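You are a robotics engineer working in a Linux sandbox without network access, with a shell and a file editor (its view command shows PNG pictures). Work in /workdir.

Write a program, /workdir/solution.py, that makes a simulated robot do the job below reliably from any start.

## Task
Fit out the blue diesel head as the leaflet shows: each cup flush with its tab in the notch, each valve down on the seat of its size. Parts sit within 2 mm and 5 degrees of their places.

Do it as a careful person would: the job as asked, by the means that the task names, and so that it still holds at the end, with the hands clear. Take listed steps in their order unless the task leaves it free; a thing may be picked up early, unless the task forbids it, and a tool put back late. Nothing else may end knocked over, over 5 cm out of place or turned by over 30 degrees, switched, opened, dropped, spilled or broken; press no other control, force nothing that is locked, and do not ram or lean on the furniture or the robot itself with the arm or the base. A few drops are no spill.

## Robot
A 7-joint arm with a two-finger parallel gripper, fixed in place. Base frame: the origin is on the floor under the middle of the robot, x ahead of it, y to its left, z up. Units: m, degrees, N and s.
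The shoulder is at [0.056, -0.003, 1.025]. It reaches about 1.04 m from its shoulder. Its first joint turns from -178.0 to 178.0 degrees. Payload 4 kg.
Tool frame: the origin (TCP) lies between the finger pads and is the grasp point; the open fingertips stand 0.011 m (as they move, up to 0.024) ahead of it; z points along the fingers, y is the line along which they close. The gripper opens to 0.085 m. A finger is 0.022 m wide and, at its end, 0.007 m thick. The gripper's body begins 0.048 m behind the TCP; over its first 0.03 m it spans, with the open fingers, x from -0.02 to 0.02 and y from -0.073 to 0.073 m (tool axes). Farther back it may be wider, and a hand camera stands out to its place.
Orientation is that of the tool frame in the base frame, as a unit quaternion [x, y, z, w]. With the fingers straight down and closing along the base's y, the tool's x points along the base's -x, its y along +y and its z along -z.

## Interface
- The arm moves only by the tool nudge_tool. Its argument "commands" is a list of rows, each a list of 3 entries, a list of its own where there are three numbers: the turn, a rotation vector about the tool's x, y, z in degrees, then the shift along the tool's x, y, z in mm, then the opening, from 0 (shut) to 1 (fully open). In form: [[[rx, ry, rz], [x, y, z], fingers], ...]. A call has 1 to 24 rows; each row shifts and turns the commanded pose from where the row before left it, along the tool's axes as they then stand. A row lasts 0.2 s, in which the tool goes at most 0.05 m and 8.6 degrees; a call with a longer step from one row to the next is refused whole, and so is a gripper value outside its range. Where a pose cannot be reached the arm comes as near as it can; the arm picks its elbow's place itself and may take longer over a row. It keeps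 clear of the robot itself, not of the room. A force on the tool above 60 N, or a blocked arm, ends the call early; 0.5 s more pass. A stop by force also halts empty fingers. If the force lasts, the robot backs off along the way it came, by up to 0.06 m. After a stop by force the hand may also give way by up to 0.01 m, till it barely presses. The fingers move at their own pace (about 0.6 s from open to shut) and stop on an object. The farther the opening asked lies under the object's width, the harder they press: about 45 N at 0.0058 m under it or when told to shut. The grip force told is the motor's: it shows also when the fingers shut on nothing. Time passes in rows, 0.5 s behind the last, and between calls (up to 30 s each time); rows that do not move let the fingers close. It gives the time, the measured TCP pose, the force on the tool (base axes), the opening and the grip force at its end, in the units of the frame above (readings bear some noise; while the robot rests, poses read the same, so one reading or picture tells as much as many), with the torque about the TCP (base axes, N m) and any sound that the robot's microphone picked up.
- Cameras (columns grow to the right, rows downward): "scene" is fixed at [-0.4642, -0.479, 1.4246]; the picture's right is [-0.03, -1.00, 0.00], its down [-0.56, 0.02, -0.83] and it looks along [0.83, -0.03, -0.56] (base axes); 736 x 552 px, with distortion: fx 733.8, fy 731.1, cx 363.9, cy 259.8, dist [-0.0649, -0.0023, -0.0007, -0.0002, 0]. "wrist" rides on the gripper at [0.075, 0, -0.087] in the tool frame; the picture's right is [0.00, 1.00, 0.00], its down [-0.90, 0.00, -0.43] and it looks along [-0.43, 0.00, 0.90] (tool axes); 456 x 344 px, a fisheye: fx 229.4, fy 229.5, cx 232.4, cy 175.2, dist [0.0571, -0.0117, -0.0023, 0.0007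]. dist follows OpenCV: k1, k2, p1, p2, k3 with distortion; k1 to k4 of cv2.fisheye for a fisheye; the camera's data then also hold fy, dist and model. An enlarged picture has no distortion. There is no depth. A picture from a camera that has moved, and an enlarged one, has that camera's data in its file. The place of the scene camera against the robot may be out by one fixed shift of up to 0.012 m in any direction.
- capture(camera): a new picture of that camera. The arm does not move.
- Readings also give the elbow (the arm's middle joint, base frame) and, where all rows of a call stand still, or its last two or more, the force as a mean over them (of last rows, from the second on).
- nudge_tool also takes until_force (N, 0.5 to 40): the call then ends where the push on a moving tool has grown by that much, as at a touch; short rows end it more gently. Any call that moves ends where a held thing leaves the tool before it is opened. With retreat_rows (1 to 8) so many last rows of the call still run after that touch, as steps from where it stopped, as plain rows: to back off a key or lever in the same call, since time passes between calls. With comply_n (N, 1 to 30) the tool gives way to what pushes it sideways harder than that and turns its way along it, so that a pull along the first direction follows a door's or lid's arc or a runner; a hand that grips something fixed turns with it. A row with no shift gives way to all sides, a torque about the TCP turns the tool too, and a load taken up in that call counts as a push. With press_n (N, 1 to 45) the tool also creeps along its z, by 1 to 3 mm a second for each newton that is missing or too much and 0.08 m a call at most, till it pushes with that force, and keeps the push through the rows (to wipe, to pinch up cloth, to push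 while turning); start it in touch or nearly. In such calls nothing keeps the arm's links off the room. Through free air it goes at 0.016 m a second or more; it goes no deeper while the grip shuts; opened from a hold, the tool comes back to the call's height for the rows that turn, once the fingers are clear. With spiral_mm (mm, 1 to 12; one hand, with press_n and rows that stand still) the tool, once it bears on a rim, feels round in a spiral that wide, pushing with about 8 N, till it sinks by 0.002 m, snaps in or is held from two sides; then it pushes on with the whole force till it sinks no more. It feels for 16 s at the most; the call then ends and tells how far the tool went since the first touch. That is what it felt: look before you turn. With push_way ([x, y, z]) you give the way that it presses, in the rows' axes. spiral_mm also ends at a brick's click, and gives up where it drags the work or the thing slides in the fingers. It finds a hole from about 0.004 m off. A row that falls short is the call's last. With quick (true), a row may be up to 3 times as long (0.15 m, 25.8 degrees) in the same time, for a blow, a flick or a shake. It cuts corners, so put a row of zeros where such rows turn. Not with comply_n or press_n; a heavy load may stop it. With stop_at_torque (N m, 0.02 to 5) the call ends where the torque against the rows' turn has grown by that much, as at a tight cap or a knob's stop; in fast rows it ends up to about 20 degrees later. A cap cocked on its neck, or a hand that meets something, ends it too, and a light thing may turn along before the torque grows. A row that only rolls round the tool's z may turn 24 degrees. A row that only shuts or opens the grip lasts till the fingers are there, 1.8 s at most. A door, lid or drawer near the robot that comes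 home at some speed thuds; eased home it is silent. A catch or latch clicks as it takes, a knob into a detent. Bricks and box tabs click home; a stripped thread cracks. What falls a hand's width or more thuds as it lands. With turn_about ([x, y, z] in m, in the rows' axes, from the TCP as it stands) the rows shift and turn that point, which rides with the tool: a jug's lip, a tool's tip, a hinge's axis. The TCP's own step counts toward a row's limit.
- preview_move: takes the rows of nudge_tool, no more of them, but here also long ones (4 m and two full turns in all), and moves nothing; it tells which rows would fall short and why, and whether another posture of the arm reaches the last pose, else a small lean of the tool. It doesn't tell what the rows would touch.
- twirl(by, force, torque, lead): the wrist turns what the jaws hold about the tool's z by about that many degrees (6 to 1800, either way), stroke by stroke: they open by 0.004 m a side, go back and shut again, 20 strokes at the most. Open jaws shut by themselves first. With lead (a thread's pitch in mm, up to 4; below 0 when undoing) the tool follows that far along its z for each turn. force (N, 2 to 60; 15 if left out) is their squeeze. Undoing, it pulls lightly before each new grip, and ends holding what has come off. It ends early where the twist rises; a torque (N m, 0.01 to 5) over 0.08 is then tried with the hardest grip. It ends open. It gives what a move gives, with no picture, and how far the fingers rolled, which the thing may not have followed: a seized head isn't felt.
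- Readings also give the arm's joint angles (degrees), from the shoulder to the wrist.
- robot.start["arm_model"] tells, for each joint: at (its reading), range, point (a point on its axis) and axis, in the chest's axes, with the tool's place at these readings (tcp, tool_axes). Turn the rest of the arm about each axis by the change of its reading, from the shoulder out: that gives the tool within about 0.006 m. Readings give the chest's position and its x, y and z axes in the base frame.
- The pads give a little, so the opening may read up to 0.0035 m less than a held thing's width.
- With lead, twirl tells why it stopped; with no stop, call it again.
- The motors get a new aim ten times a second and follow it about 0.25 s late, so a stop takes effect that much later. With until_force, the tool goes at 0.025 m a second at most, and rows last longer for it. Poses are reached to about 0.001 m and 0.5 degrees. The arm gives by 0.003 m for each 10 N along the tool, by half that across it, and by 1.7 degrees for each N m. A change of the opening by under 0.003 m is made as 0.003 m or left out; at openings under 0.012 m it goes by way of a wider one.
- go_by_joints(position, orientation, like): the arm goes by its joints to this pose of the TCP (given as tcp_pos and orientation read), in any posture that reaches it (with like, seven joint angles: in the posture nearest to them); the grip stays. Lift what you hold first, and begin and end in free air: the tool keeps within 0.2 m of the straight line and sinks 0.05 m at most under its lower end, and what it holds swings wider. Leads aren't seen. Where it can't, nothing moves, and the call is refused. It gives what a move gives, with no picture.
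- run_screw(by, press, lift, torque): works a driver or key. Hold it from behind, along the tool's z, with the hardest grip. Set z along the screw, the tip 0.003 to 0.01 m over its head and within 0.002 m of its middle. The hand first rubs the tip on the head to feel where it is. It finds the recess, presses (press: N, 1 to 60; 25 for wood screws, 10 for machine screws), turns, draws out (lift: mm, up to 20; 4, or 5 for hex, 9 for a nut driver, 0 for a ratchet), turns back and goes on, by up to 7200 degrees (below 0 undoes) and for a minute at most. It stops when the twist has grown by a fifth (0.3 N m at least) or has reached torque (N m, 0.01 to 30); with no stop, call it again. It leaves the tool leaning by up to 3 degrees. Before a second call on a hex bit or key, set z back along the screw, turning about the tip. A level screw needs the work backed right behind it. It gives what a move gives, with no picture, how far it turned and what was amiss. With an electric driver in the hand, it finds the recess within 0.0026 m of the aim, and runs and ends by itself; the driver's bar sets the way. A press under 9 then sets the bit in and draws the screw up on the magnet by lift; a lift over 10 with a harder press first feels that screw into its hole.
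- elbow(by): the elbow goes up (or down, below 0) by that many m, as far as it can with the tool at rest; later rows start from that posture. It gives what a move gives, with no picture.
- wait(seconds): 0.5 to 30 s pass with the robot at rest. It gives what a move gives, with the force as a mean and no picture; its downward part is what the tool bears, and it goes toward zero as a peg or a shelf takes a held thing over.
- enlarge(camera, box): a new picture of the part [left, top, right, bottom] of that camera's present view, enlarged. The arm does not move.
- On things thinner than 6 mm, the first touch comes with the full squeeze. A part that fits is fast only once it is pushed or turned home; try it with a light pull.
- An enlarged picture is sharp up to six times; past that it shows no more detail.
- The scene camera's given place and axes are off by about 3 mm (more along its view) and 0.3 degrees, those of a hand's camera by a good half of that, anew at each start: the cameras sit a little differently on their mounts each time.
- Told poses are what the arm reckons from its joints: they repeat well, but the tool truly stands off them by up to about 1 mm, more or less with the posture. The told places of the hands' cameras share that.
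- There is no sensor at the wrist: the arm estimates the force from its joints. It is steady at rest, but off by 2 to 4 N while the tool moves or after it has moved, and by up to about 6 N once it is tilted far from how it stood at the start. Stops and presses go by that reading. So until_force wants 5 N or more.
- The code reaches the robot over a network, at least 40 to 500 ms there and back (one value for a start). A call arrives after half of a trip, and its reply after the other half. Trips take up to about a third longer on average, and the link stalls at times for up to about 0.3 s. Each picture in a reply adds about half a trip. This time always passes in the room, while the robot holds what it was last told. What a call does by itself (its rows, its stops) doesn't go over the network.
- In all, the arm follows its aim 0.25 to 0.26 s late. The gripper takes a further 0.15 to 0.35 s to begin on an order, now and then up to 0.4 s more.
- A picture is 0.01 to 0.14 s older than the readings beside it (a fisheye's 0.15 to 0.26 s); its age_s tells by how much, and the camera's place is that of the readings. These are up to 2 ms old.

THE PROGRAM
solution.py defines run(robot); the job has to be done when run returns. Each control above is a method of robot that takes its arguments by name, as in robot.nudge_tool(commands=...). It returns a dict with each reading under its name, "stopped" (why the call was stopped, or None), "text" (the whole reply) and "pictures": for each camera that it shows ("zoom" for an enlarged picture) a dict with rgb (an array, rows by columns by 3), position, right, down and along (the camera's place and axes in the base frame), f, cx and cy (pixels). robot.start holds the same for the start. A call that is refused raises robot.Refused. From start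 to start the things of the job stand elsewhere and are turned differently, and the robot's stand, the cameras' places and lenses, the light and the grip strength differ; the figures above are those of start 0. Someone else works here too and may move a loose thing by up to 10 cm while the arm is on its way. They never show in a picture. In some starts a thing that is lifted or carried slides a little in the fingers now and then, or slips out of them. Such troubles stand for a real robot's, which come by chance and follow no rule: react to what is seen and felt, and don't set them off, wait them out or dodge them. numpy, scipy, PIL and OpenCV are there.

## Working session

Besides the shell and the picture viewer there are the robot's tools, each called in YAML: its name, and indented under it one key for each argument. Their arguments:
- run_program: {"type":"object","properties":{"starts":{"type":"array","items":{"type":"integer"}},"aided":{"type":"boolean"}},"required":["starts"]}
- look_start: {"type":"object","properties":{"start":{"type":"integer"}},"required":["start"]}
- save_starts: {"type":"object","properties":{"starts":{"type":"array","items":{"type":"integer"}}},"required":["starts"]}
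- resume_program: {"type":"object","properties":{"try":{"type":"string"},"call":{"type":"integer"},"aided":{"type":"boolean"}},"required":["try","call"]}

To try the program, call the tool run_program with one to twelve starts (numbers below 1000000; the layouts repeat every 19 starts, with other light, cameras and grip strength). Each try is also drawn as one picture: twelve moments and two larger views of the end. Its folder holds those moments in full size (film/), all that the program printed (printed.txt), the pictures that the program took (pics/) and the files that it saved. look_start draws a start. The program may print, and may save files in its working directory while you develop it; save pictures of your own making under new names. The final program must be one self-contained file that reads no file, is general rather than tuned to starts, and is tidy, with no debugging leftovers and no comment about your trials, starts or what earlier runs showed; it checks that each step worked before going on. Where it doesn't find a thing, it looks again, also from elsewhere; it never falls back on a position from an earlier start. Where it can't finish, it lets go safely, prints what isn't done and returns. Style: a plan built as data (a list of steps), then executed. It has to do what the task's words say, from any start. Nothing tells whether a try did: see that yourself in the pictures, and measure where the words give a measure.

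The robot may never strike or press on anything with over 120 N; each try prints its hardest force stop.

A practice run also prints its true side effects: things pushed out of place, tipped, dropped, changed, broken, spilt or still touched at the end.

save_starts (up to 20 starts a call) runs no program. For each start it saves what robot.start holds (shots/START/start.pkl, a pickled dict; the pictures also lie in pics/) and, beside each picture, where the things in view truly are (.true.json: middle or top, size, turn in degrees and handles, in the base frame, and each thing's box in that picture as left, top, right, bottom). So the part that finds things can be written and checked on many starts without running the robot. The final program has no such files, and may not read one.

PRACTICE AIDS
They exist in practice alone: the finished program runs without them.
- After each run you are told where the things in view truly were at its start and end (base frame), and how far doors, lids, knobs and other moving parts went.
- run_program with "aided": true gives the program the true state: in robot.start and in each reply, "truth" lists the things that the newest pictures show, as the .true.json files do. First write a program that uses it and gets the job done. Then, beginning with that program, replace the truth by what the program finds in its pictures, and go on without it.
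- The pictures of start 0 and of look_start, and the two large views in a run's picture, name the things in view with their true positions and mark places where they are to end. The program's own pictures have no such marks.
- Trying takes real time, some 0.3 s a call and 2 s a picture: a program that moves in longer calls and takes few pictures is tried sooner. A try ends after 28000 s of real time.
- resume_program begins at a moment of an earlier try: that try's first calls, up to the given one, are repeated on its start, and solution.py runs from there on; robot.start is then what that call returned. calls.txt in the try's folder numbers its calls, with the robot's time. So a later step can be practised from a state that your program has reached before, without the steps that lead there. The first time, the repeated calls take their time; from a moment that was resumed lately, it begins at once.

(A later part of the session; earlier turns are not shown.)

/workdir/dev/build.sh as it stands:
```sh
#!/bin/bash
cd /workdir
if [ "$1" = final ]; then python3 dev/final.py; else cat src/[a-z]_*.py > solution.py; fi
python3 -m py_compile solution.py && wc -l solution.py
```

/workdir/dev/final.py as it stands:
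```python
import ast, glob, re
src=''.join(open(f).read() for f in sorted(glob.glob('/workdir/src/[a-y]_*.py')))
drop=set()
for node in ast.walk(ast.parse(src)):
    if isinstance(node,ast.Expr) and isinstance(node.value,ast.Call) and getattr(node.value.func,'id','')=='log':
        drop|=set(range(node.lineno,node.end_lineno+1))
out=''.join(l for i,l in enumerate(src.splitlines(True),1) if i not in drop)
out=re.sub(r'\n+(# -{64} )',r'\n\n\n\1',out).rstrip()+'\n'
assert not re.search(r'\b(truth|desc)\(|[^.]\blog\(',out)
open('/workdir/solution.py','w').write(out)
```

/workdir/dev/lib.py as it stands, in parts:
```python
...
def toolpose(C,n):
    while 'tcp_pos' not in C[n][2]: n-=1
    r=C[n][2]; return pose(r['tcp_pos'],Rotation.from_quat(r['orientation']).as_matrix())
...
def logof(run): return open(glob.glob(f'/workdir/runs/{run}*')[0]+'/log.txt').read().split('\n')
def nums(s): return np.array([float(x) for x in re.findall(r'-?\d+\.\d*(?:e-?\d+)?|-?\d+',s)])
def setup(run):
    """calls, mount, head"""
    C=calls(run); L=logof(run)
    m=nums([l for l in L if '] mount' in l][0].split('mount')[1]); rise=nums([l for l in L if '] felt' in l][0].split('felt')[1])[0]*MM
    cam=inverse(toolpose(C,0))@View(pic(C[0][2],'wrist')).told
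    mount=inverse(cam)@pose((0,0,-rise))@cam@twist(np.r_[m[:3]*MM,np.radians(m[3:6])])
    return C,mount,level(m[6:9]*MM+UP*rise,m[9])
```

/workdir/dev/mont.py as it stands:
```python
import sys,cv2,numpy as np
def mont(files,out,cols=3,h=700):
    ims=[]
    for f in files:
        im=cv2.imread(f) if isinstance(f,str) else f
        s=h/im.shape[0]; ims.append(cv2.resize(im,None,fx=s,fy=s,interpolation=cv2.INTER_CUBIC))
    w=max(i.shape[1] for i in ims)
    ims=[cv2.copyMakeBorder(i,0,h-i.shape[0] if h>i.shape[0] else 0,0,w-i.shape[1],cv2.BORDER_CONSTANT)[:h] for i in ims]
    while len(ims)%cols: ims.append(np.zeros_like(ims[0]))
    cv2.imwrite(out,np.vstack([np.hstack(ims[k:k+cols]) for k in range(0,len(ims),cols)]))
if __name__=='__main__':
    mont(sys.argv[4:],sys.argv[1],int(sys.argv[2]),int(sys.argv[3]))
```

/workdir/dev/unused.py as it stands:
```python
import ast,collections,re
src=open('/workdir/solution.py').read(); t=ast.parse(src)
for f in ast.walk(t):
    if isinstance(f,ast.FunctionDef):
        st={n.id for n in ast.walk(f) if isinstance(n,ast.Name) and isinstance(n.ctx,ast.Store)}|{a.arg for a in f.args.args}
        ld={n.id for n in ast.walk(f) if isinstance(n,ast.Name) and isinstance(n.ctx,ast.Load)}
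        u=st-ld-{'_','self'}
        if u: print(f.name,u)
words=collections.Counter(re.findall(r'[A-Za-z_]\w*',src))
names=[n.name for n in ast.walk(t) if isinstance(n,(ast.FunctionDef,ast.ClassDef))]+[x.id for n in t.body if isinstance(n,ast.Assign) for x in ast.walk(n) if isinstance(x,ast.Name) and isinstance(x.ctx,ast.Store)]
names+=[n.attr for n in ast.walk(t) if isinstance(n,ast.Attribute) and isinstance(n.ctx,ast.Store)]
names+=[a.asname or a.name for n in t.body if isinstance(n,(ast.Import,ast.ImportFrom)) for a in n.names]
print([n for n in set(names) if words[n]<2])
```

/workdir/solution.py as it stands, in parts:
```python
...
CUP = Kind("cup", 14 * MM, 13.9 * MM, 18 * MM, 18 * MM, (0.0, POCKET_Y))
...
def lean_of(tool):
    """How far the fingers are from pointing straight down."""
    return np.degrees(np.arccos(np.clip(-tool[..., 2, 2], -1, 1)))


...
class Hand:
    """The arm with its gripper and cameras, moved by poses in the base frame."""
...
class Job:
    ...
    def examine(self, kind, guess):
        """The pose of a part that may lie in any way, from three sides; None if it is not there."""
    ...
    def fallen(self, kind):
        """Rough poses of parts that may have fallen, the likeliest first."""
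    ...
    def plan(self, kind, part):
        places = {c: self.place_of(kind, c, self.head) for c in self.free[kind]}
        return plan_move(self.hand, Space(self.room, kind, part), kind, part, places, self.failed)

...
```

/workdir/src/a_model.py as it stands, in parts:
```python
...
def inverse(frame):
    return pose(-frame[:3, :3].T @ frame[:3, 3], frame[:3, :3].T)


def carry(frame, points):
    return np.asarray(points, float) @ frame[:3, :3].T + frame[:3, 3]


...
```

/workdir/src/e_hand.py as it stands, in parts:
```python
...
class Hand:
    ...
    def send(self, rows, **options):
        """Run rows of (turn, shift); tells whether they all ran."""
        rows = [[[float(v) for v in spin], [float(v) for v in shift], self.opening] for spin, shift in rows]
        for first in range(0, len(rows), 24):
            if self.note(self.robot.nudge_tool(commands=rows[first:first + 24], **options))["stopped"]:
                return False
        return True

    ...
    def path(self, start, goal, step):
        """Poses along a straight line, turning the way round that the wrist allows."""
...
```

View /workdir/pics/a.jpg

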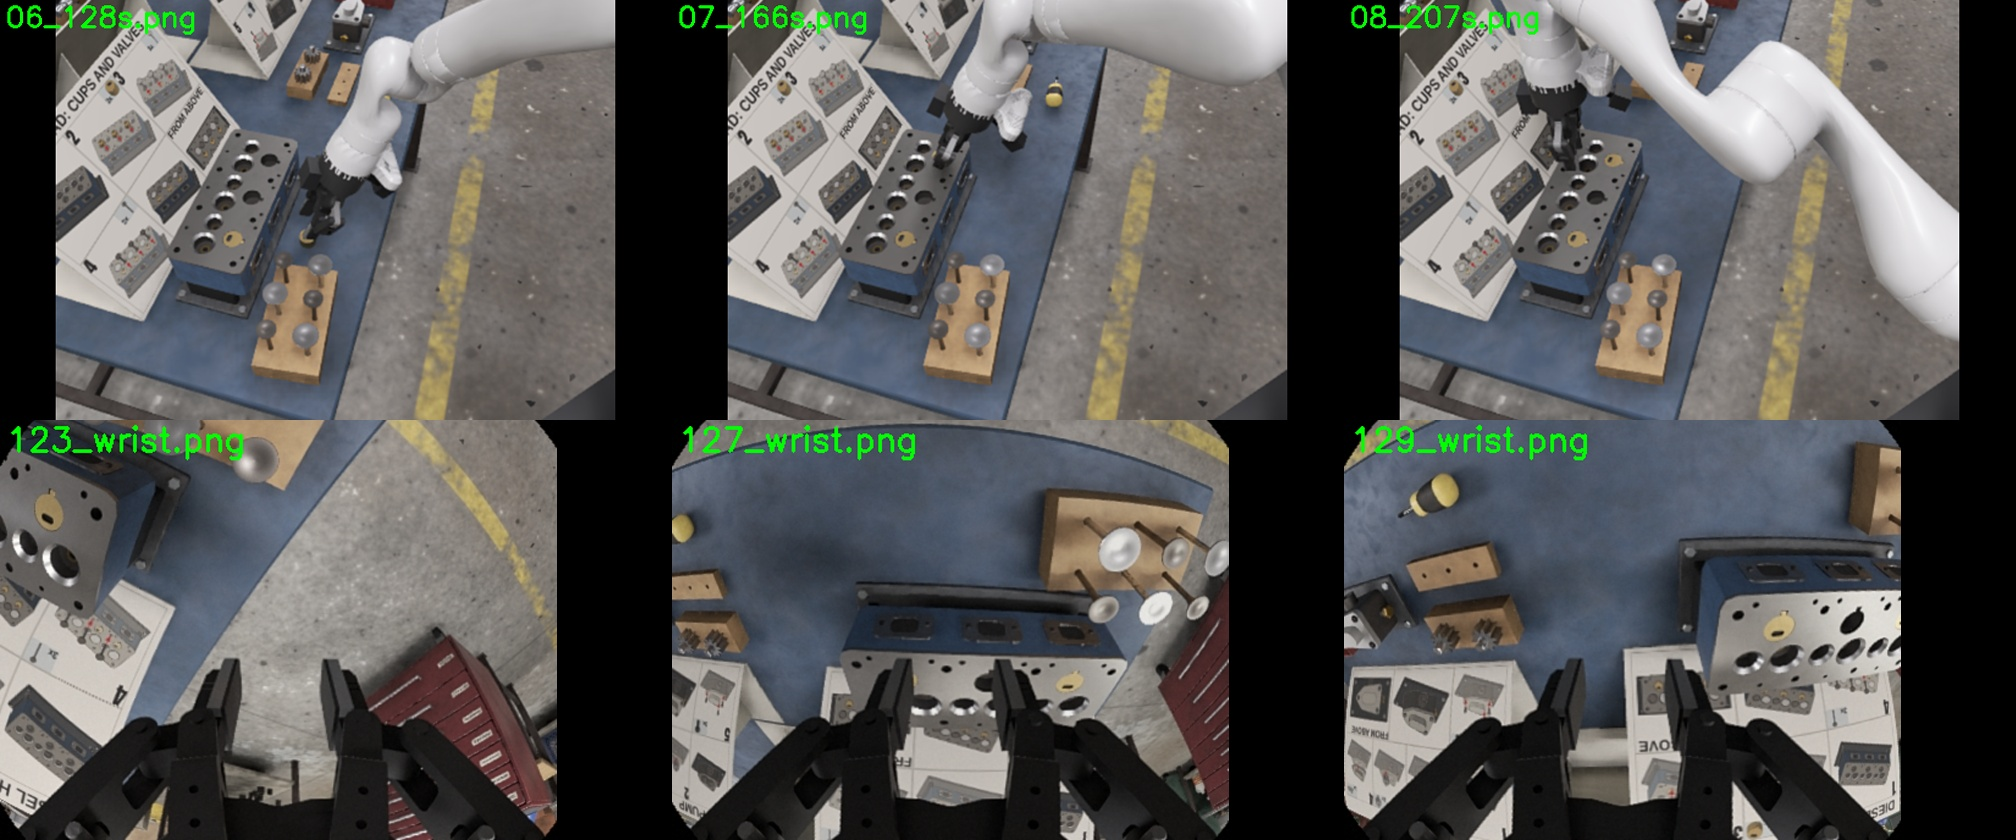

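```bash
cd /workdir/runs; sed -n '24,42p' 034_start122/calls.txt | sed 's/nudge_tool/n/' | tr '\n' '|'; ls 034_start122/pics/0[2-5]*.png | xargs -n1 basename | tr '\n' ' '; cd /workdir/dev; python3 - <<'E'
import cv2,glob
from mont import mont
d='/workdir/runs/034_start122/'
ims=[]
for f in ['film/02_51s.png','film/03_63s.png','film/04_84s.png']:
    im=cv2.imread(d+f); cv2.putText(im,f[5:],(5,25),0,0.9,(0,255,0),2); ims.append(im)
mont(ims,'/workdir/pics/a.jpg',3,330)
E
```

```text
24 40.8 s capture|25 51.3 s n|26 51.4 s enlarge|27 52.7 s n|28 54.9 s n|29 56.1 s n|30 56.2 s enlarge|31 57.9 s n|32 60.6 s n|33 61.8 s n|34 63.2 s n|35 65.7 s n|36 65.8 s enlarge|37 66.0 s enlarge|38 68.9 s n|39 69.0 s capture|40 70.8 s n|41 70.9 s capture|42 72.9 s n|022_wrist.png 025_wrist.png 027_wrist.png 029_wrist.png 032_zoom.png 036_zoom.png 044_zoom.png 045_zoom.png 048_wrist.png 050_wrist.png 052_wrist.png 055_wrist.png 058_zoom.png 
```

View /workdir/pics/a.jpg

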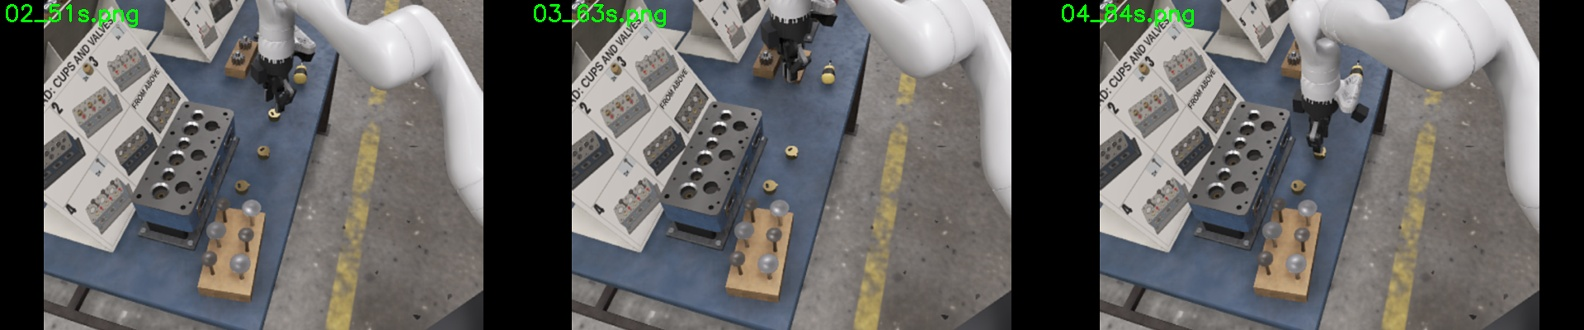

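```bash
cd /workdir; cat dev/exp_drop.py; cat src/[a-z]_*.py dev/exp_drop.py > solution.py; python3 -m py_compile solution.py && echo OK
```

```text
def tumble(job, kind, seed):
    hand = job.hand
    rng = np.random.default_rng(int(abs(job.robot.start["pictures"]["scene"]["f"]) * 1000) + seed)
    for _ in range(4):
        try:
            job.survey(SURVEYS[0])
            parts = job.room.upright[kind]
            if not parts: return
            part = parts[rng.integers(len(parts))]
            move = job.approach(kind, job.plan(kind, part))
            job.pick(kind, move)
            at = hand.pose[:3, 3].copy()
            if kind is not CUP or rng.random() < 0.5:
                at = carry(job.head, (rng.uniform(-0.2, -0.06), rng.uniform(0.13, 0.17), 0))
            at[2] = job.room.bench + (rng.uniform(0.07, 0.11) if kind is CUP else 0.14)
            if kind is CUP and np.linalg.norm(at[:2]) > 0.72: at[:2] *= 0.72 / np.linalg.norm(at[:2])
            job.travel(stance(at, hand.outward(at) + rng.uniform(-150, -130), TILT(rng) if kind is CUP else rng.uniform(10, 30)), kind)
            hand.set_jaws(0.06); job.held = None
            hand.rest(5)
            hand.shift(UP * 0.04, 0.02)
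            log("TUMBLED", desc(hand.pose))
            return
        except Trouble as t:
            log("TROUBLE in tumble", t); job.let_go(kind)
def TILT(rng): return rng.uniform(25, 45)
PLAN = PLAN[:3] + [step for kind in KINDS for step in [("tumble", tumble, (kind, 0))] + [("fit", Job.fit, (kind,))] * 3] + PLAN[-1:]
OK
```

```bash
cd /workdir; sed '$d' dev/exp_drop.py > dev/exp_drop3.py; cat >> dev/exp_drop3.py <<'E'
PLAN = PLAN[:3] + [step for n in range(3) for step in [("tumble", tumble, (CUP, n)), ("fit", Job.fit, (CUP,))]]
_moves = Job.moves
def moves(self, kind):
    if len(self.room.upright[kind]) < len(self.free[kind]):
        for guess in self.fallen(kind)[:2]:
            part = self.examine(kind, guess)
            if part is not None: yield self.plan(kind, part)
    yield from _moves(self, kind)
Job.moves = moves
_low = Hand.lowered
def lowered(self, poses, spare):
    out = _low(self, poses, spare); log("LOW", (out[:, 2, 3] * 1000 - 740).round().astype(int).tolist(), "lean", lean_of(out[0]).round(), lean_of(out[-1]).round()); return out
Hand.lowered = lowered
E
cat src/[a-z]_*.py dev/exp_drop3.py > solution.py; python3 -m py_compile solution.py && echo OK
```

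```text
OK
```

run_program:
  starts: [0,2,9,12,16]

```text
start 0: the program ran to its end; ended at 796 s after 427 calls; force stops 0; side effects: none; picture: runs/035_start0/film.png
truly, at the start (base frame, m): large intake valve middle [0.329, -0.446, 0.795], turned -139.0 degrees; small exhaust valve middle [0.371, -0.41, 0.795], turned -139.0 degrees; precombustion cup middle [0.206, -0.569, 0.749], turned -86.0 degrees; large intake valve middle [0.335, -0.369, 0.795], turned -139.0 degrees; small exhaust valve middle [0.287, -0.482, 0.795], turned -139.0 degrees; precombustion cup middle [0.156, -0.616, 0.749], turned -154.0 degrees; large intake valve middle [0.252, -0.441, 0.795], turned -139.0 degrees; small exhaust valve middle [0.294, -0.405, 0.795], turned -139.0 degrees; precombustion cup middle [0.136, -0.787, 0.749], turned -68.0 degrees; valve block middle [0.311, -0.426, 0.76], turned -139.0 degrees
truly, at the end (base frame, m): large intake valve middle [0.329, -0.446, 0.795], turned -139.0 degrees; small exhaust valve middle [0.371, -0.41, 0.795], turned -139.0 degrees; precombustion cup middle [0.248, -0.658, 0.846], turned -134.0 degrees; large intake valve middle [0.335, -0.369, 0.795], turned -139.0 degrees; small exhaust valve middle [0.287, -0.482, 0.795], turned -139.0 degrees; precombustion cup middle [0.362, -0.545, 0.846], turned -136.0 degrees; large intake valve middle [0.252, -0.441, 0.795], turned -139.0 degrees; small exhaust valve middle [0.294, -0.405, 0.795], turned -139.0 degrees; precombustion cup middle [0.305, -0.602, 0.846], turned -134.0 degrees; leaflet middle [0.46, -0.75, 0.873], turned -137.0 degrees; valve block middle [0.311, -0.426, 0.76], turned -139.0 degrees; new gear middle [0.066, -0.903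, 0.778], turned -135.0 degrees
cup: the arm was stopped on its way: stopped in row 8: the held thing left the tool; the commanded pose is now the measured one; trying again
cup: the arm was stopped on its way: stopped in row 17: the held thing left the tool; the commanded pose is now the measured one; trying again
All cups and valves are fitted.

start 2: the program ran to its end; ended at 825 s after 380 calls; force stops 0; side effects: none; picture: runs/035_start2/film.png
truly, at the start (base frame, m): large intake valve middle [0.36, -0.432, 0.795], turned -137.0 degrees; small exhaust valve middle [0.4, -0.395, 0.795], turned -137.0 degrees; precombustion cup middle [0.243, -0.532, 0.749], turned -79.0 degrees; large intake valve middle [0.363, -0.355, 0.795], turned -137.0 degrees; small exhaust valve middle [0.32, -0.47, 0.795], turned -137.0 degrees; precombustion cup middle [0.201, -0.573, 0.749], turned -130.0 degrees; large intake valve middle [0.283, -0.431, 0.795], turned -137.0 degrees; small exhaust valve middle [0.323, -0.393, 0.795], turned -137.0 degrees; precombustion cup middle [0.16, -0.739, 0.749], turned -80.0 degrees
truly, at the end (base frame, m): large intake valve middle [0.36, -0.432, 0.795], turned -137.0 degrees; small exhaust valve middle [0.4, -0.395, 0.795], turned -137.0 degrees; precombustion cup middle [0.361, -0.545, 0.846], turned -137.0 degrees; large intake valve middle [0.363, -0.355, 0.795], turned -137.0 degrees; small exhaust valve middle [0.32, -0.47, 0.795], turned -137.0 degrees; precombustion cup middle [0.248, -0.659, 0.846], turned -136.0 degrees; large intake valve middle [0.283, -0.431, 0.795], turned -137.0 degrees; small exhaust valve middle [0.323, -0.393, 0.795], turned -137.0 degrees; precombustion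 cup middle [0.305, -0.602, 0.846], turned -134.0 degrees; leaflet middle [0.472, -0.734, 0.873], turned -136.0 degrees; valve block middle [0.342, -0.413, 0.76], turned -137.0 degrees
cup: it is not where it was seen; trying again
All cups and valves are fitted.

start 9: the program ran to its end; ended at 314 s after 174 calls; force stops 0; side effects: none; picture: runs/035_start9/film.png
truly, at the start (base frame, m): large intake valve middle [0.318, -0.448, 0.795], turned -134.0 degrees; small exhaust valve middle [0.356, -0.409, 0.795], turned -134.0 degrees; precombustion cup middle [0.184, -0.517, 0.749], turned -77.0 degrees; large intake valve middle [0.318, -0.371, 0.795], turned -134.0 degrees; small exhaust valve middle [0.28, -0.488, 0.795], turned -134.0 degrees; precombustion cup middle [0.224, -0.557, 0.749], turned -136.0 degrees; large intake valve middle [0.241, -0.45, 0.795], turned -134.0 degrees; small exhaust valve middle [0.279, -0.411, 0.795], turned -134.0 degrees; precombustion cup middle [0.106, -0.696, 0.749], turned -93.0 degrees; valve block middle [0.299, -0.429, 0.76], turned -134.0 degrees
truly, at the end (base frame, m): large intake valve middle [0.318, -0.448, 0.795], turned -134.0 degrees; small exhaust valve middle [0.356, -0.409, 0.795], turned -134.0 degrees; precombustion cup middle [0.361, -0.545, 0.846], turned -136.0 degrees; large intake valve middle [0.318, -0.371, 0.795], turned -134.0 degrees; small exhaust valve middle [0.28, -0.488, 0.795], turned -134.0 degrees; precombustion cup middle [0.248, -0.658, 0.846], turned -135.0 degrees; large intake valve middle [0.241, -0.45, 0.795], turned -134.0 degrees; small exhaust valve middle [0.279, -0.411, 0.795], turned -134.0 degrees; precombustion cup middle [0.305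, -0.602, 0.846], turned -133.0 degrees; leaflet middle [0.476, -0.73, 0.873], turned -138.0 degrees; valve block middle [0.299, -0.429, 0.76], turned -134.0 degrees; new gear middle [0.066, -0.903, 0.778], turned -135.0 degrees; gear block middle [0.042, -0.926, 0.755], turned -135.0 degrees; screw block middle [-0.014, -0.87, 0.747], turned -135.0 degrees; new gear middle [0.019, -0.95, 0.778], turned -135.0 degrees; stubby screwdriver middle [-0.074, -0.81, 0.756], turned -127.0 degrees
All cups and valves are fitted.

start 12: the program ran to its end; ended at 503 s after 261 calls; force stops 0; side effects: none; picture: runs/035_start12/film.png
truly, at the start (base frame, m): large intake valve middle [0.32, -0.445, 0.795], turned -141.0 degrees; small exhaust valve middle [0.363, -0.41, 0.795], turned -141.0 degrees; precombustion cup middle [0.148, -0.719, 0.749], turned -120.0 degrees; large intake valve middle [0.329, -0.368, 0.795], turned -141.0 degrees; small exhaust valve middle [0.277, -0.479, 0.795], turned -141.0 degrees; precombustion cup middle [0.247, -0.551, 0.749], turned -166.0 degrees; large intake valve middle [0.243, -0.437, 0.795], turned -141.0 degrees; small exhaust valve middle [0.286, -0.403, 0.795], turned -141.0 degrees; precombustion cup middle [0.151, -0.605, 0.749], turned -107.0 degrees
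truly, at the end (base frame, m): large intake valve middle [0.32, -0.445, 0.795], turned -141.0 degrees; small exhaust valve middle [0.363, -0.41, 0.795], turned -141.0 degrees; precombustion cup middle [0.305, -0.602, 0.846], turned -135.0 degrees; large intake valve middle [0.329, -0.368, 0.795], turned -141.0 degrees; small exhaust valve middle [0.277, -0.479, 0.795], turned -141.0 degrees; precombustion cup middle [0.361, -0.545, 0.846], turned -138.0 degrees; large intake valve middle [0.243, -0.437, 0.795], turned -141.0 degrees; small exhaust valve middle [0.286, -0.403, 0.795], turned -141.0 degrees; precombustion cup middle [0.248, -0.658, 0.846], turned -135.0 degrees; leaflet middle [0.449, -0.754, 0.873], turned -133.0 degrees; valve block middle [0.303, -0.424, 0.76], turned -141.0 degrees; new gear middle [0.066, -0.903, 0.778], turned -135.0 degrees
cup: the arm was stopped on its way: stopped in row 19: the held thing left the tool; the commanded pose is now the measured one; trying again
cup: the arm was stopped on its way: stopped in row 17: the held thing left the tool; the commanded pose is now the measured one; trying again
All cups and valves are fitted.

start 16: the program ran to its end; ended at 974 s after 509 calls; force stops 0; side effects: none; picture: runs/035_start16/film.png
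truly, at the start (base frame, m): large intake valve middle [0.357, -0.444, 0.795], turned -134.0 degrees; small exhaust valve middle [0.395, -0.404, 0.795], turned -134.0 degrees; precombustion cup middle [0.205, -0.534, 0.749], turned -114.0 degrees; large intake valve middle [0.356, -0.367, 0.795], turned -134.0 degrees; small exhaust valve middle [0.319, -0.484, 0.795], turned -134.0 degrees; precombustion cup middle [0.118, -0.609, 0.749], turned -130.0 degrees; large intake valve middle [0.28, -0.447, 0.795], turned -134.0 degrees; small exhaust valve middle [0.318, -0.407, 0.795], turned -134.0 degrees; precombustion cup middle [0.121, -0.788, 0.749], turned -65.0 degrees; valve block middle [0.337, -0.425, 0.76], turned -134.0 degrees
truly, at the end (base frame, m): large intake valve middle [0.357, -0.444, 0.795], turned -134.0 degrees; small exhaust valve middle [0.395, -0.404, 0.795], turned -134.0 degrees; precombustion cup middle [0.305, -0.602, 0.846], turned -136.0 degrees; large intake valve middle [0.356, -0.367, 0.795], turned -134.0 degrees; small exhaust valve middle [0.319, -0.484, 0.795], turned -134.0 degrees; precombustion cup middle [0.362, -0.545, 0.846], turned -132.0 degrees; large intake valve middle [0.28, -0.447, 0.795], turned -134.0 degrees; small exhaust valve middle [0.318, -0.407, 0.795], turned -134.0 degrees; precombustion cup middle [0.248, -0.658, 0.846], turned -137.0 degrees; leaflet middle [0.483, -0.724, 0.873], turned -137.0 degrees; valve block middle [0.337, -0.425, 0.76], turned -134.0 degrees
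All cups and valves are fitted.
```

```bash
cd /workdir/dev; cat > t81.py <<'E'
from lib import *
import os
for d in sorted(glob.glob('/workdir/runs/'+sys.argv[1]+'*')):
    run=os.path.basename(d); C,mount,head=setup(run); L=logof(run); seq=''
    for l in L:
        if '] gripped' in l: g=nums(l.split('gripped')[1]); seq+={18:'E',28:'c'}.get(round(g[0]*1000),'?')
        if '] LOW' in l: low=l.split('LOW')[1]
        if 'held thing left' in l and 'NOTE' in l:
            seq+='!'; n=int(l[1:].split()[0]); r=C[n][2]
            print(run,n,'w',g[0],'row',re.search(r'row (\d+)',l).group(1),len(C[n][1]['commands']),'at',(carry(inverse(head),r['tcp_pos'])*1000+(0,0,115)).round(),'lean %.0f'%lean_of(toolpose(C,n)),r['force'],low[:110])
    mx=max(np.linalg.norm(c[2]['force']) for c in C if 'force' in c[2])
    print(run,seq,'max force %.1f'%mx, 'stops', [c[2]['stopped'][:60] for c in C if c[2].get('stopped') and 'until' not in str(c[1].keys()) and 'left the' not in c[2]['stopped'] and 'press_n' not in c[1]])
E
python3 t81.py 035
```

```text
035_start0 160 w 0.028 row 8 13 at [-50.  74. 168.] lean 16 [-0.9, -1.2, 2.3]  [168, 168, 168, 168, 168, 168] lean 16.000 16.000
035_start0 252 w 0.018 row 17 24 at [-199.  154.   77.] lean 6 [1.0, -1.0, -0.9]  [70, 72, 74, 75, 76, 77, 78, 78, 78, 78, 78, 78, 78, 77, 77, 77, 77, 77, 77, 77] lean 56.000 10.000
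035_start0 cccccc!EEE!ccEcc max force 7.9 stops []
035_start12 92 w 0.018 row 19 24 at [-246.  153.   79.] lean 4 [1.8, 2.0, 0.4]  [78, 78, 78, 78, 78, 78, 78, 78, 78, 78, 78, 78, 78, 78, 78, 78, 78, 78, 78, 78, 78, 78, 78, 78, 78, 78, 78, 
035_start12 120 w 0.018 row 17 19 at [-251.  149.   71.] lean 0 [1.0, 1.6, 0.6]  [77, 77, 77, 77, 77, 77, 77, 77, 77, 77, 77, 77, 77, 77, 77] lean 3.000 0.000
035_start12 ccE!E!ccccc max force 7.9 stops []
035_start16 cEccEEEEEEcccccc max force 8.5 stops []
035_start2 ccccccccccc max force 8.1 stops []
035_start9 cccccc max force 6.5 stops []
```

```bash
cd /workdir; dev/build.sh final; awk 'length>120{print FILENAME": "FNR": "length}' solution.py; python3 dev/unused.py; grep -nE "open\(|pickle|truth|\blog\(" solution.py; md5sum solution.py; cp solution.py bak/final_v2.py
```

```text
1666 solution.py
['run']
256:    return np.log(rgb.mean(axis=-1) + 12)
2782a27d43a8ee9e5be23c7508a564af  solution.py
```

run_program:
  starts: [130,131,132,133,134,135,136,137,138,139]

```text
start 130: the program ran to its end; ended at 587 s after 398 calls; force stops 0; side effects: none; picture: runs/036_start130/film.png
truly, at the start (base frame, m): large intake valve middle [0.357, -0.444, 0.795], turned -134.0 degrees; small exhaust valve middle [0.395, -0.404, 0.795], turned -134.0 degrees; precombustion cup middle [0.205, -0.534, 0.749], turned -114.0 degrees; large intake valve middle [0.356, -0.367, 0.795], turned -134.0 degrees; small exhaust valve middle [0.319, -0.484, 0.795], turned -134.0 degrees; precombustion cup middle [0.118, -0.609, 0.749], turned -130.0 degrees; large intake valve middle [0.28, -0.447, 0.795], turned -134.0 degrees; small exhaust valve middle [0.318, -0.407, 0.795], turned -134.0 degrees; precombustion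 cup middle [0.121, -0.788, 0.749], turned -65.0 degrees; valve block middle [0.337, -0.425, 0.76], turned -134.0 degrees
truly, at the end (base frame, m): large intake valve middle [0.404, -0.561, 0.806], turned 60.0 degrees; small exhaust valve middle [0.319, -0.645, 0.806], turned -155.0 degrees; precombustion cup middle [0.362, -0.545, 0.846], turned -136.0 degrees; large intake valve middle [0.29, -0.674, 0.806], turned 177.0 degrees; small exhaust valve middle [0.376, -0.589, 0.806], turned -135.0 degrees; precombustion cup middle [0.305, -0.601, 0.846], turned -135.0 degrees; large intake valve middle [0.347, -0.618, 0.806], turned 150.0 degrees; small exhaust valve middle [0.263, -0.702, 0.806], turned -142.0 degrees; precombustion cup middle [0.248, -0.658, 0.846], turned -134.0 degrees; leaflet middle [0.483, -0.724, 0.873], turned -137.0 degrees; valve block middle [0.337, -0.425, 0.76], turned -134.0 degrees
cup: it is not where it was seen; trying again
All cups and valves are fitted.

start 131: the program ran to its end; ended at 600 s after 357 calls; force stops 0; side effects: none; picture: runs/036_start131/film.png
truly, at the start (base frame, m): large intake valve middle [0.347, -0.45, 0.795], turned -144.0 degrees; small exhaust valve middle [0.391, -0.418, 0.795], turned -144.0 degrees; precombustion cup middle [0.199, -0.564, 0.749], turned -100.0 degrees; large intake valve middle [0.359, -0.374, 0.795], turned -144.0 degrees; small exhaust valve middle [0.303, -0.483, 0.795], turned -144.0 degrees; precombustion cup middle [0.189, -0.762, 0.749], turned -136.0 degrees; large intake valve middle [0.271, -0.44, 0.795], turned -144.0 degrees; small exhaust valve middle [0.315, -0.407, 0.795], turned -144.0 degrees; precombustion cup middle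 [0.077, -0.717, 0.749], turned -107.0 degrees
truly, at the end (base frame, m): large intake valve middle [0.404, -0.561, 0.806], turned 77.0 degrees; small exhaust valve middle [0.376, -0.589, 0.806], turned -177.0 degrees; precombustion cup middle [0.248, -0.658, 0.846], turned -134.0 degrees; large intake valve middle [0.29, -0.674, 0.806], turned -179.0 degrees; small exhaust valve middle [0.319, -0.645, 0.806], turned -179.0 degrees; precombustion cup middle [0.362, -0.545, 0.846], turned -135.0 degrees; large intake valve middle [0.347, -0.618, 0.806], turned -180.0 degrees; small exhaust valve middle [0.263, -0.702, 0.806], turned 176.0 degrees; precombustion cup middle [0.305, -0.602, 0.846], turned -133.0 degrees; leaflet middle [0.452, -0.758, 0.873], turned -134.0 degrees; valve block middle [0.331, -0.429, 0.76], turned -144.0 degrees
All cups and valves are fitted.

start 132: the program ran to its end; ended at 494 s after 357 calls; force stops 0; side effects: none; picture: runs/036_start132/film.png
truly, at the start (base frame, m): large intake valve middle [0.322, -0.462, 0.795], turned -141.0 degrees; small exhaust valve middle [0.364, -0.427, 0.795], turned -141.0 degrees; precombustion cup middle [0.194, -0.555, 0.749], turned -98.0 degrees; large intake valve middle [0.331, -0.385, 0.795], turned -141.0 degrees; small exhaust valve middle [0.279, -0.496, 0.795], turned -141.0 degrees; precombustion cup middle [0.153, -0.705, 0.749], turned -165.0 degrees; large intake valve middle [0.245, -0.454, 0.795], turned -141.0 degrees; small exhaust valve middle [0.288, -0.42, 0.795], turned -141.0 degrees; precombustion cup middle [0.071, -0.693, 0.749], turned -108.0 degrees; valve block middle [0.305, -0.441, 0.76], turned -141.0 degrees
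truly, at the end (base frame, m): large intake valve middle [0.347, -0.618, 0.806], turned -167.0 degrees; small exhaust valve middle [0.319, -0.645, 0.806], turned 180.0 degrees; precombustion cup middle [0.248, -0.658, 0.846], turned -137.0 degrees; large intake valve middle [0.29, -0.674, 0.806], turned 178.0 degrees; small exhaust valve middle [0.376, -0.589, 0.806], turned -165.0 degrees; precombustion cup middle [0.361, -0.545, 0.846], turned -137.0 degrees; large intake valve middle [0.403, -0.561, 0.806], turned -142.0 degrees; small exhaust valve middle [0.263, -0.702, 0.806], turned -180.0 degrees; precombustion cup middle [0.305, -0.601, 0.846], turned -136.0 degrees; leaflet middle [0.459, -0.754, 0.873], turned -134.0 degrees; valve block middle [0.305, -0.441, 0.76], turned -141.0 degrees
All cups and valves are fitted.

start 133: the program ran to its end; ended at 601 s after 359 calls; force stops 0; side effects: none; picture: runs/036_start133/film.png
truly, at the start (base frame, m): large intake valve middle [0.329, -0.446, 0.795], turned -139.0 degrees; small exhaust valve middle [0.371, -0.41, 0.795], turned -139.0 degrees; precombustion cup middle [0.206, -0.569, 0.749], turned -86.0 degrees; large intake valve middle [0.335, -0.369, 0.795], turned -139.0 degrees; small exhaust valve middle [0.287, -0.482, 0.795], turned -139.0 degrees; precombustion cup middle [0.156, -0.616, 0.749], turned -154.0 degrees; large intake valve middle [0.252, -0.441, 0.795], turned -139.0 degrees; small exhaust valve middle [0.294, -0.405, 0.795], turned -139.0 degrees; precombustion cup middle [0.136, -0.787, 0.749], turned -68.0 degrees; stubby screwdriver middle [-0.074, -0.81, 0.756], turned -127.0 degrees
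truly, at the end (base frame, m): large intake valve middle [0.347, -0.618, 0.806], turned -170.0 degrees; small exhaust valve middle [0.376, -0.589, 0.806], turned -164.0 degrees; precombustion cup middle [0.248, -0.658, 0.846], turned -134.0 degrees; large intake valve middle [0.29, -0.674, 0.806], turned -167.0 degrees; small exhaust valve middle [0.319, -0.645, 0.806], turned -163.0 degrees; precombustion cup middle [0.305, -0.602, 0.846], turned -136.0 degrees; large intake valve middle [0.404, -0.561, 0.806], turned 117.0 degrees; small exhaust valve middle [0.263, -0.702, 0.806], turned -176.0 degrees; precombustion cup middle [0.362, -0.545, 0.846], turned -135.0 degrees; leaflet middle [0.46, -0.75, 0.873], turned -137.0 degrees; valve block middle [0.311, -0.426, 0.76], turned -139.0 degrees
All cups and valves are fitted.

start 134: the program ran to its end; ended at 501 s after 340 calls; force stops 0; side effects: none; picture: runs/036_start134/film.png
truly, at the start (base frame, m): large intake valve middle [0.302, -0.47, 0.795], turned -142.0 degrees; small exhaust valve middle [0.346, -0.436, 0.795], turned -142.0 degrees; precombustion cup middle [0.191, -0.549, 0.749], turned -96.0 degrees; large intake valve middle [0.313, -0.394, 0.795], turned -142.0 degrees; small exhaust valve middle [0.259, -0.504, 0.795], turned -142.0 degrees; precombustion cup middle [0.129, -0.698, 0.749], turned -133.0 degrees; large intake valve middle [0.226, -0.461, 0.795], turned -142.0 degrees; small exhaust valve middle [0.269, -0.427, 0.795], turned -142.0 degrees; precombustion cup middle [0.135, -0.632, 0.749], turned -72.0 degrees
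truly, at the end (base frame, m): large intake valve middle [0.347, -0.618, 0.806], turned -170.0 degrees; small exhaust valve middle [0.263, -0.702, 0.806], turned -179.0 degrees; precombustion cup middle [0.248, -0.659, 0.846], turned -136.0 degrees; large intake valve middle [0.29, -0.674, 0.806], turned -176.0 degrees; small exhaust valve middle [0.376, -0.589, 0.806], turned -136.0 degrees; precombustion cup middle [0.305, -0.602, 0.846], turned -135.0 degrees; large intake valve middle [0.403, -0.561, 0.806], turned -127.0 degrees; small exhaust valve middle [0.319, -0.645, 0.806], turned -176.0 degrees; precombustion cup middle [0.361, -0.545, 0.846], turned -133.0 degrees; leaflet middle [0.444, -0.767, 0.873], turned -136.0 degrees; valve block middle [0.286, -0.448, 0.76], turned -142.0 degrees
All cups and valves are fitted.

start 135: the program ran to its end; ended at 658 s after 347 calls; force stops 0; side effects: none; picture: runs/036_start135/film.png
truly, at the start (base frame, m): large intake valve middle [0.36, -0.432, 0.795], turned -137.0 degrees; small exhaust valve middle [0.4, -0.395, 0.795], turned -137.0 degrees; precombustion cup middle [0.243, -0.532, 0.749], turned -79.0 degrees; large intake valve middle [0.363, -0.355, 0.795], turned -137.0 degrees; small exhaust valve middle [0.32, -0.47, 0.795], turned -137.0 degrees; precombustion cup middle [0.201, -0.573, 0.749], turned -130.0 degrees; large intake valve middle [0.283, -0.431, 0.795], turned -137.0 degrees; small exhaust valve middle [0.323, -0.393, 0.795], turned -137.0 degrees; precombustion cup middle [0.16, -0.739, 0.749], turned -80.0 degrees; valve block middle [0.342, -0.413, 0.76], turned -137.0 degrees
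truly, at the end (base frame, m): large intake valve middle [0.29, -0.674, 0.806], turned -172.0 degrees; small exhaust valve middle [0.376, -0.589, 0.806], turned -159.0 degrees; precombustion cup middle [0.361, -0.545, 0.846], turned -135.0 degrees; large intake valve middle [0.347, -0.618, 0.806], turned 102.0 degrees; small exhaust valve middle [0.263, -0.702, 0.806], turned -167.0 degrees; precombustion cup middle [0.248, -0.659, 0.846], turned -136.0 degrees; large intake valve middle [0.403, -0.561, 0.806], turned 150.0 degrees; small exhaust valve middle [0.32, -0.645, 0.806], turned -150.0 degrees; precombustion cup middle [0.305, -0.602, 0.846], turned -136.0 degrees; leaflet middle [0.472, -0.734, 0.873], turned -136.0 degrees; valve block middle [0.342, -0.413, 0.76], turned -137.0 degrees
All cups and valves are fitted.

start 136: the program ran to its end; ended at 545 s after 339 calls; force stops 0; side effects: none; picture: runs/036_start136/film.png
truly, at the start (base frame, m): large intake valve middle [0.325, -0.438, 0.795], turned -133.0 degrees; small exhaust valve middle [0.362, -0.397, 0.795], turned -133.0 degrees; precombustion cup middle [0.18, -0.526, 0.749], turned -81.0 degrees; large intake valve middle [0.323, -0.361, 0.795], turned -133.0 degrees; small exhaust valve middle [0.287, -0.478, 0.795], turned -133.0 degrees; precombustion cup middle [0.119, -0.568, 0.749], turned -144.0 degrees; large intake valve middle [0.248, -0.441, 0.795], turned -133.0 degrees; small exhaust valve middle [0.285, -0.401, 0.795], turned -133.0 degrees; precombustion cup middle [0.097, -0.677, 0.749], turned -42.0 degrees; valve block middle [0.305, -0.419, 0.76], turned -133.0 degrees
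truly, at the end (base frame, m): large intake valve middle [0.403, -0.561, 0.806], turned -168.0 degrees; small exhaust valve middle [0.376, -0.589, 0.806], turned -147.0 degrees; precombustion cup middle [0.362, -0.545, 0.846], turned -137.0 degrees; large intake valve middle [0.29, -0.674, 0.806], turned -180.0 degrees; small exhaust valve middle [0.319, -0.645, 0.806], turned -150.0 degrees; precombustion cup middle [0.305, -0.602, 0.846], turned -136.0 degrees; large intake valve middle [0.347, -0.618, 0.806], turned -150.0 degrees; small exhaust valve middle [0.263, -0.702, 0.806], turned -148.0 degrees; precombustion cup middle [0.248, -0.658, 0.846], turned -132.0 degrees; leaflet middle [0.485, -0.724, 0.873], turned -136.0 degrees; valve block middle [0.305, -0.419, 0.76], turned -133.0 degrees
All cups and valves are fitted.

start 137: the program ran to its end; ended at 405 s after 245 calls; force stops 0; side effects: none; picture: runs/036_start137/film.png
truly, at the start (base frame, m): large intake valve middle [0.312, -0.492, 0.795], turned -138.0 degrees; small exhaust valve middle [0.353, -0.455, 0.795], turned -138.0 degrees; precombustion cup middle [0.195, -0.575, 0.749], turned -79.0 degrees; large intake valve middle [0.317, -0.415, 0.795], turned -138.0 degrees; small exhaust valve middle [0.271, -0.529, 0.795], turned -138.0 degrees; precombustion cup middle [0.158, -0.634, 0.749], turned -149.0 degrees; large intake valve middle [0.235, -0.489, 0.795], turned -138.0 degrees; small exhaust valve middle [0.276, -0.452, 0.795], turned -138.0 degrees; precombustion cup middle [0.11, -0.603, 0.749], turned -74.0 degrees; valve block middle [0.294, -0.472, 0.76], turned -138.0 degrees
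truly, at the end (base frame, m): large intake valve middle [0.404, -0.561, 0.806], turned 59.0 degrees; small exhaust valve middle [0.353, -0.455, 0.795], turned -138.0 degrees; precombustion cup middle [0.249, -0.658, 0.846], turned -136.0 degrees; large intake valve middle [0.29, -0.674, 0.806], turned -162.0 degrees; small exhaust valve middle [0.271, -0.529, 0.795], turned -138.0 degrees; precombustion cup middle [0.305, -0.602, 0.846], turned -137.0 degrees; large intake valve middle [0.347, -0.618, 0.806], turned -129.0 degrees; small exhaust valve middle [0.263, -0.702, 0.806], turned -169.0 degrees; precombustion cup middle [0.361, -0.545, 0.846], turned -136.0 degrees; leaflet middle [0.43, -0.772, 0.873], turned -137.0 degrees; valve block middle [0.294, -0.472, 0.76], turned -138.0 degrees; new gear middle [0.066, -0.903, 0.778], turned -135.0 degrees; gear block middle [0.043, -0.926, 0.755], turned -135.0 degrees; screw block middle [-0.014, -0.87, 0.747], turned -135.0 degrees; stubby screwdriver middle [-0.074, -0.81, 0.756], turned -127.0 degrees; new gear middle [0.019, -0.95, 0.778], turned -135.0 degrees
Stopped at 'fit small valve 1': the arm fell short of its goal.
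Not done: fit small valve 1; fit small valve 2; fit small valve 3; check all nine places.

start 138: the program ran to its end; ended at 577 s after 329 calls; force stops 0; side effects: none; picture: runs/036_start138/film.png
truly, at the start (base frame, m): large intake valve middle [0.298, -0.504, 0.795], turned -135.0 degrees; small exhaust valve middle [0.337, -0.466, 0.795], turned -135.0 degrees; precombustion cup middle [0.181, -0.573, 0.749], turned -88.0 degrees; large intake valve middle [0.299, -0.427, 0.795], turned -135.0 degrees; small exhaust valve middle [0.259, -0.543, 0.795], turned -135.0 degrees; precombustion cup middle [0.15, -0.621, 0.749], turned -157.0 degrees; large intake valve middle [0.221, -0.504, 0.795], turned -135.0 degrees; small exhaust valve middle [0.26, -0.466, 0.795], turned -135.0 degrees; precombustion cup middle [0.091, -0.636, 0.749], turned -38.0 degrees; valve block middle [0.279, -0.485, 0.76], turned -135.0 degrees
truly, at the end (base frame, m): large intake valve middle [0.403, -0.561, 0.806], turned 61.0 degrees; small exhaust valve middle [0.376, -0.589, 0.806], turned -131.0 degrees; precombustion cup middle [0.248, -0.659, 0.846], turned -132.0 degrees; large intake valve middle [0.29, -0.674, 0.806], turned -150.0 degrees; small exhaust valve middle [0.263, -0.702, 0.806], turned -147.0 degrees; precombustion cup middle [0.362, -0.545, 0.846], turned -136.0 degrees; large intake valve middle [0.347, -0.618, 0.806], turned -123.0 degrees; small exhaust valve middle [0.319, -0.645, 0.806], turned -150.0 degrees; precombustion cup middle [0.305, -0.602, 0.846], turned -134.0 degrees; leaflet middle [0.455, -0.743, 0.873], turned -136.0 degrees; valve block middle [0.279, -0.485, 0.76], turned -135.0 degrees
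All cups and valves are fitted.

start 139: the program ran to its end; ended at 586 s after 266 calls; force stops 0; side effects: none; picture: runs/036_start139/film.png
truly, at the start (base frame, m): large intake valve middle [0.335, -0.427, 0.795], turned -137.0 degrees; small exhaust valve middle [0.375, -0.389, 0.795], turned -137.0 degrees; precombustion cup middle [0.207, -0.533, 0.749], turned -117.0 degrees; large intake valve middle [0.339, -0.35, 0.795], turned -137.0 degrees; small exhaust valve middle [0.295, -0.464, 0.795], turned -137.0 degrees; precombustion cup middle [0.151, -0.605, 0.749], turned -139.0 degrees; large intake valve middle [0.258, -0.424, 0.795], turned -137.0 degrees; small exhaust valve middle [0.298, -0.387, 0.795], turned -137.0 degrees; precombustion cup middle [0.106, -0.675, 0.749], turned -70.0 degrees; valve block middle [0.317, -0.407, 0.76], turned -137.0 degrees
truly, at the end (base frame, m): large intake valve middle [0.29, -0.674, 0.806], turned -171.0 degrees; small exhaust valve middle [0.375, -0.389, 0.795], turned -137.0 degrees; precombustion cup middle [0.362, -0.545, 0.846], turned -133.0 degrees; large intake valve middle [0.265, -0.519, 0.751], turned -58.0 degrees; small exhaust valve middle [0.294, -0.464, 0.795], turned -137.0 degrees; precombustion cup middle [0.305, -0.602, 0.846], turned -137.0 degrees; large intake valve middle [0.347, -0.618, 0.806], turned 144.0 degrees; small exhaust valve middle [0.298, -0.387, 0.795], turned -137.0 degrees; precombustion cup middle [0.249, -0.658, 0.846], turned -138.0 degrees; leaflet middle [0.416, -0.781, 0.873], turned -137.0 degrees; valve block middle [0.317, -0.407, 0.76], turned -137.0 degrees; new gear middle [0.066, -0.903, 0.778], turned -135.0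 degrees
cup: it is not where it was seen; trying again
cup: the arm was stopped on its way: stopped in row 6: the held thing left the tool; the commanded pose is now the measured one; trying again
large valve: the arm was stopped on its way: stopped in row 16: the held thing left the tool; the commanded pose is now the measured one; trying again
Stopped at 'fit large valve 3': no large valve was found that the hand can take.
Not done: fit large valve 3; fit small valve 1; fit small valve 2; fit small valve 3; check all nine places.
```

```bash
cd /workdir/runs; tail -12 036_start137/calls.txt | sed 's/nudge_tool/n/' | tr '\n' '|'; echo; tail -62 036_start139/calls.txt | sed 's/nudge_tool/n/; s/capture/c/; s/enlarge/e/; s/\.[0-9] s//' | tr '\n' '|'; echo; ls 036_start139/pics/*.png | xargs -n1 basename | sed 's/_wrist.png/w/; s/_zoom.png/z/' | tail -36 | tr '\n' ' '; cd /workdir; cat > solution.py <<'E'
def run(robot):
    print(robot.start["text"][:900])
E
cd dev; python3 - <<'E'
import cv2,glob
from mont import mont
ims=[]
for f in [sorted(glob.glob('/workdir/runs/036_start137/film/*'))[-1], sorted(glob.glob('/workdir/runs/036_start139/film/*'))[-1], sorted(glob.glob('/workdir/runs/036_start139/pics/*wrist.png'))[-1]]:
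    im=cv2.imread(f); cv2.putText(im,f[-24:],(5,25),0,0.8,(0,255,0),2); ims.append(im)
mont(ims,'/workdir/pics/a.jpg',3,400)
E
```

```text
234 387.0 s n|235 388.0 s n|236 391.8 s n|237 395.9 s n|238 397.2 s n|239 398.4 s n|240 400.1 s n|241 401.1 s n|242 401.2 s enlarge|243 401.3 s enlarge|244 403.5 s n|245 405.1 s n|
205 430 n|206 434 n|207 439 n|208 440 n|209 441 n|210 444 n|211 445 n|212 445 e|213 446 e|214 450 n|215 450 c|216 452 n|217 453 c|218 455 n|219 455 c|220 458 n|221 458 c|222 477 n|223 477 e|224 479 n|225 481 n|226 483 n|227 484 e|228 487 n|229 491 n|230 492 e|231 493 n|232 494 e|233 496 n|234 496 e|235 498 n|236 499 n|237 501 n|238 505 n|239 509 n|240 511 n|241 512 n|242 514 n|243 516 n|244 516 e|245 516 e|246 520 n|247 520 c|248 522 n|249 523 c|250 525 n|251 526 c|252 529 n|253 529 c|254 546 n|255 547 c|256 549 n|257 549 c|258 552 n|259 553 c|260 555 n|261 556 c|262 559 n|263 559 c|264 562 n|265 562 c|266 586 n|
194z 198z 216z 217z 219w 221w 223w 225w 228z 233z 236z 238z 240z 249z 250z 252w 254w 256w 259w 261z 266z 269z 271z 273z 284z 285z 287w 289w 291w 293w 296w 298w 300w 302w 304w 306w 
```

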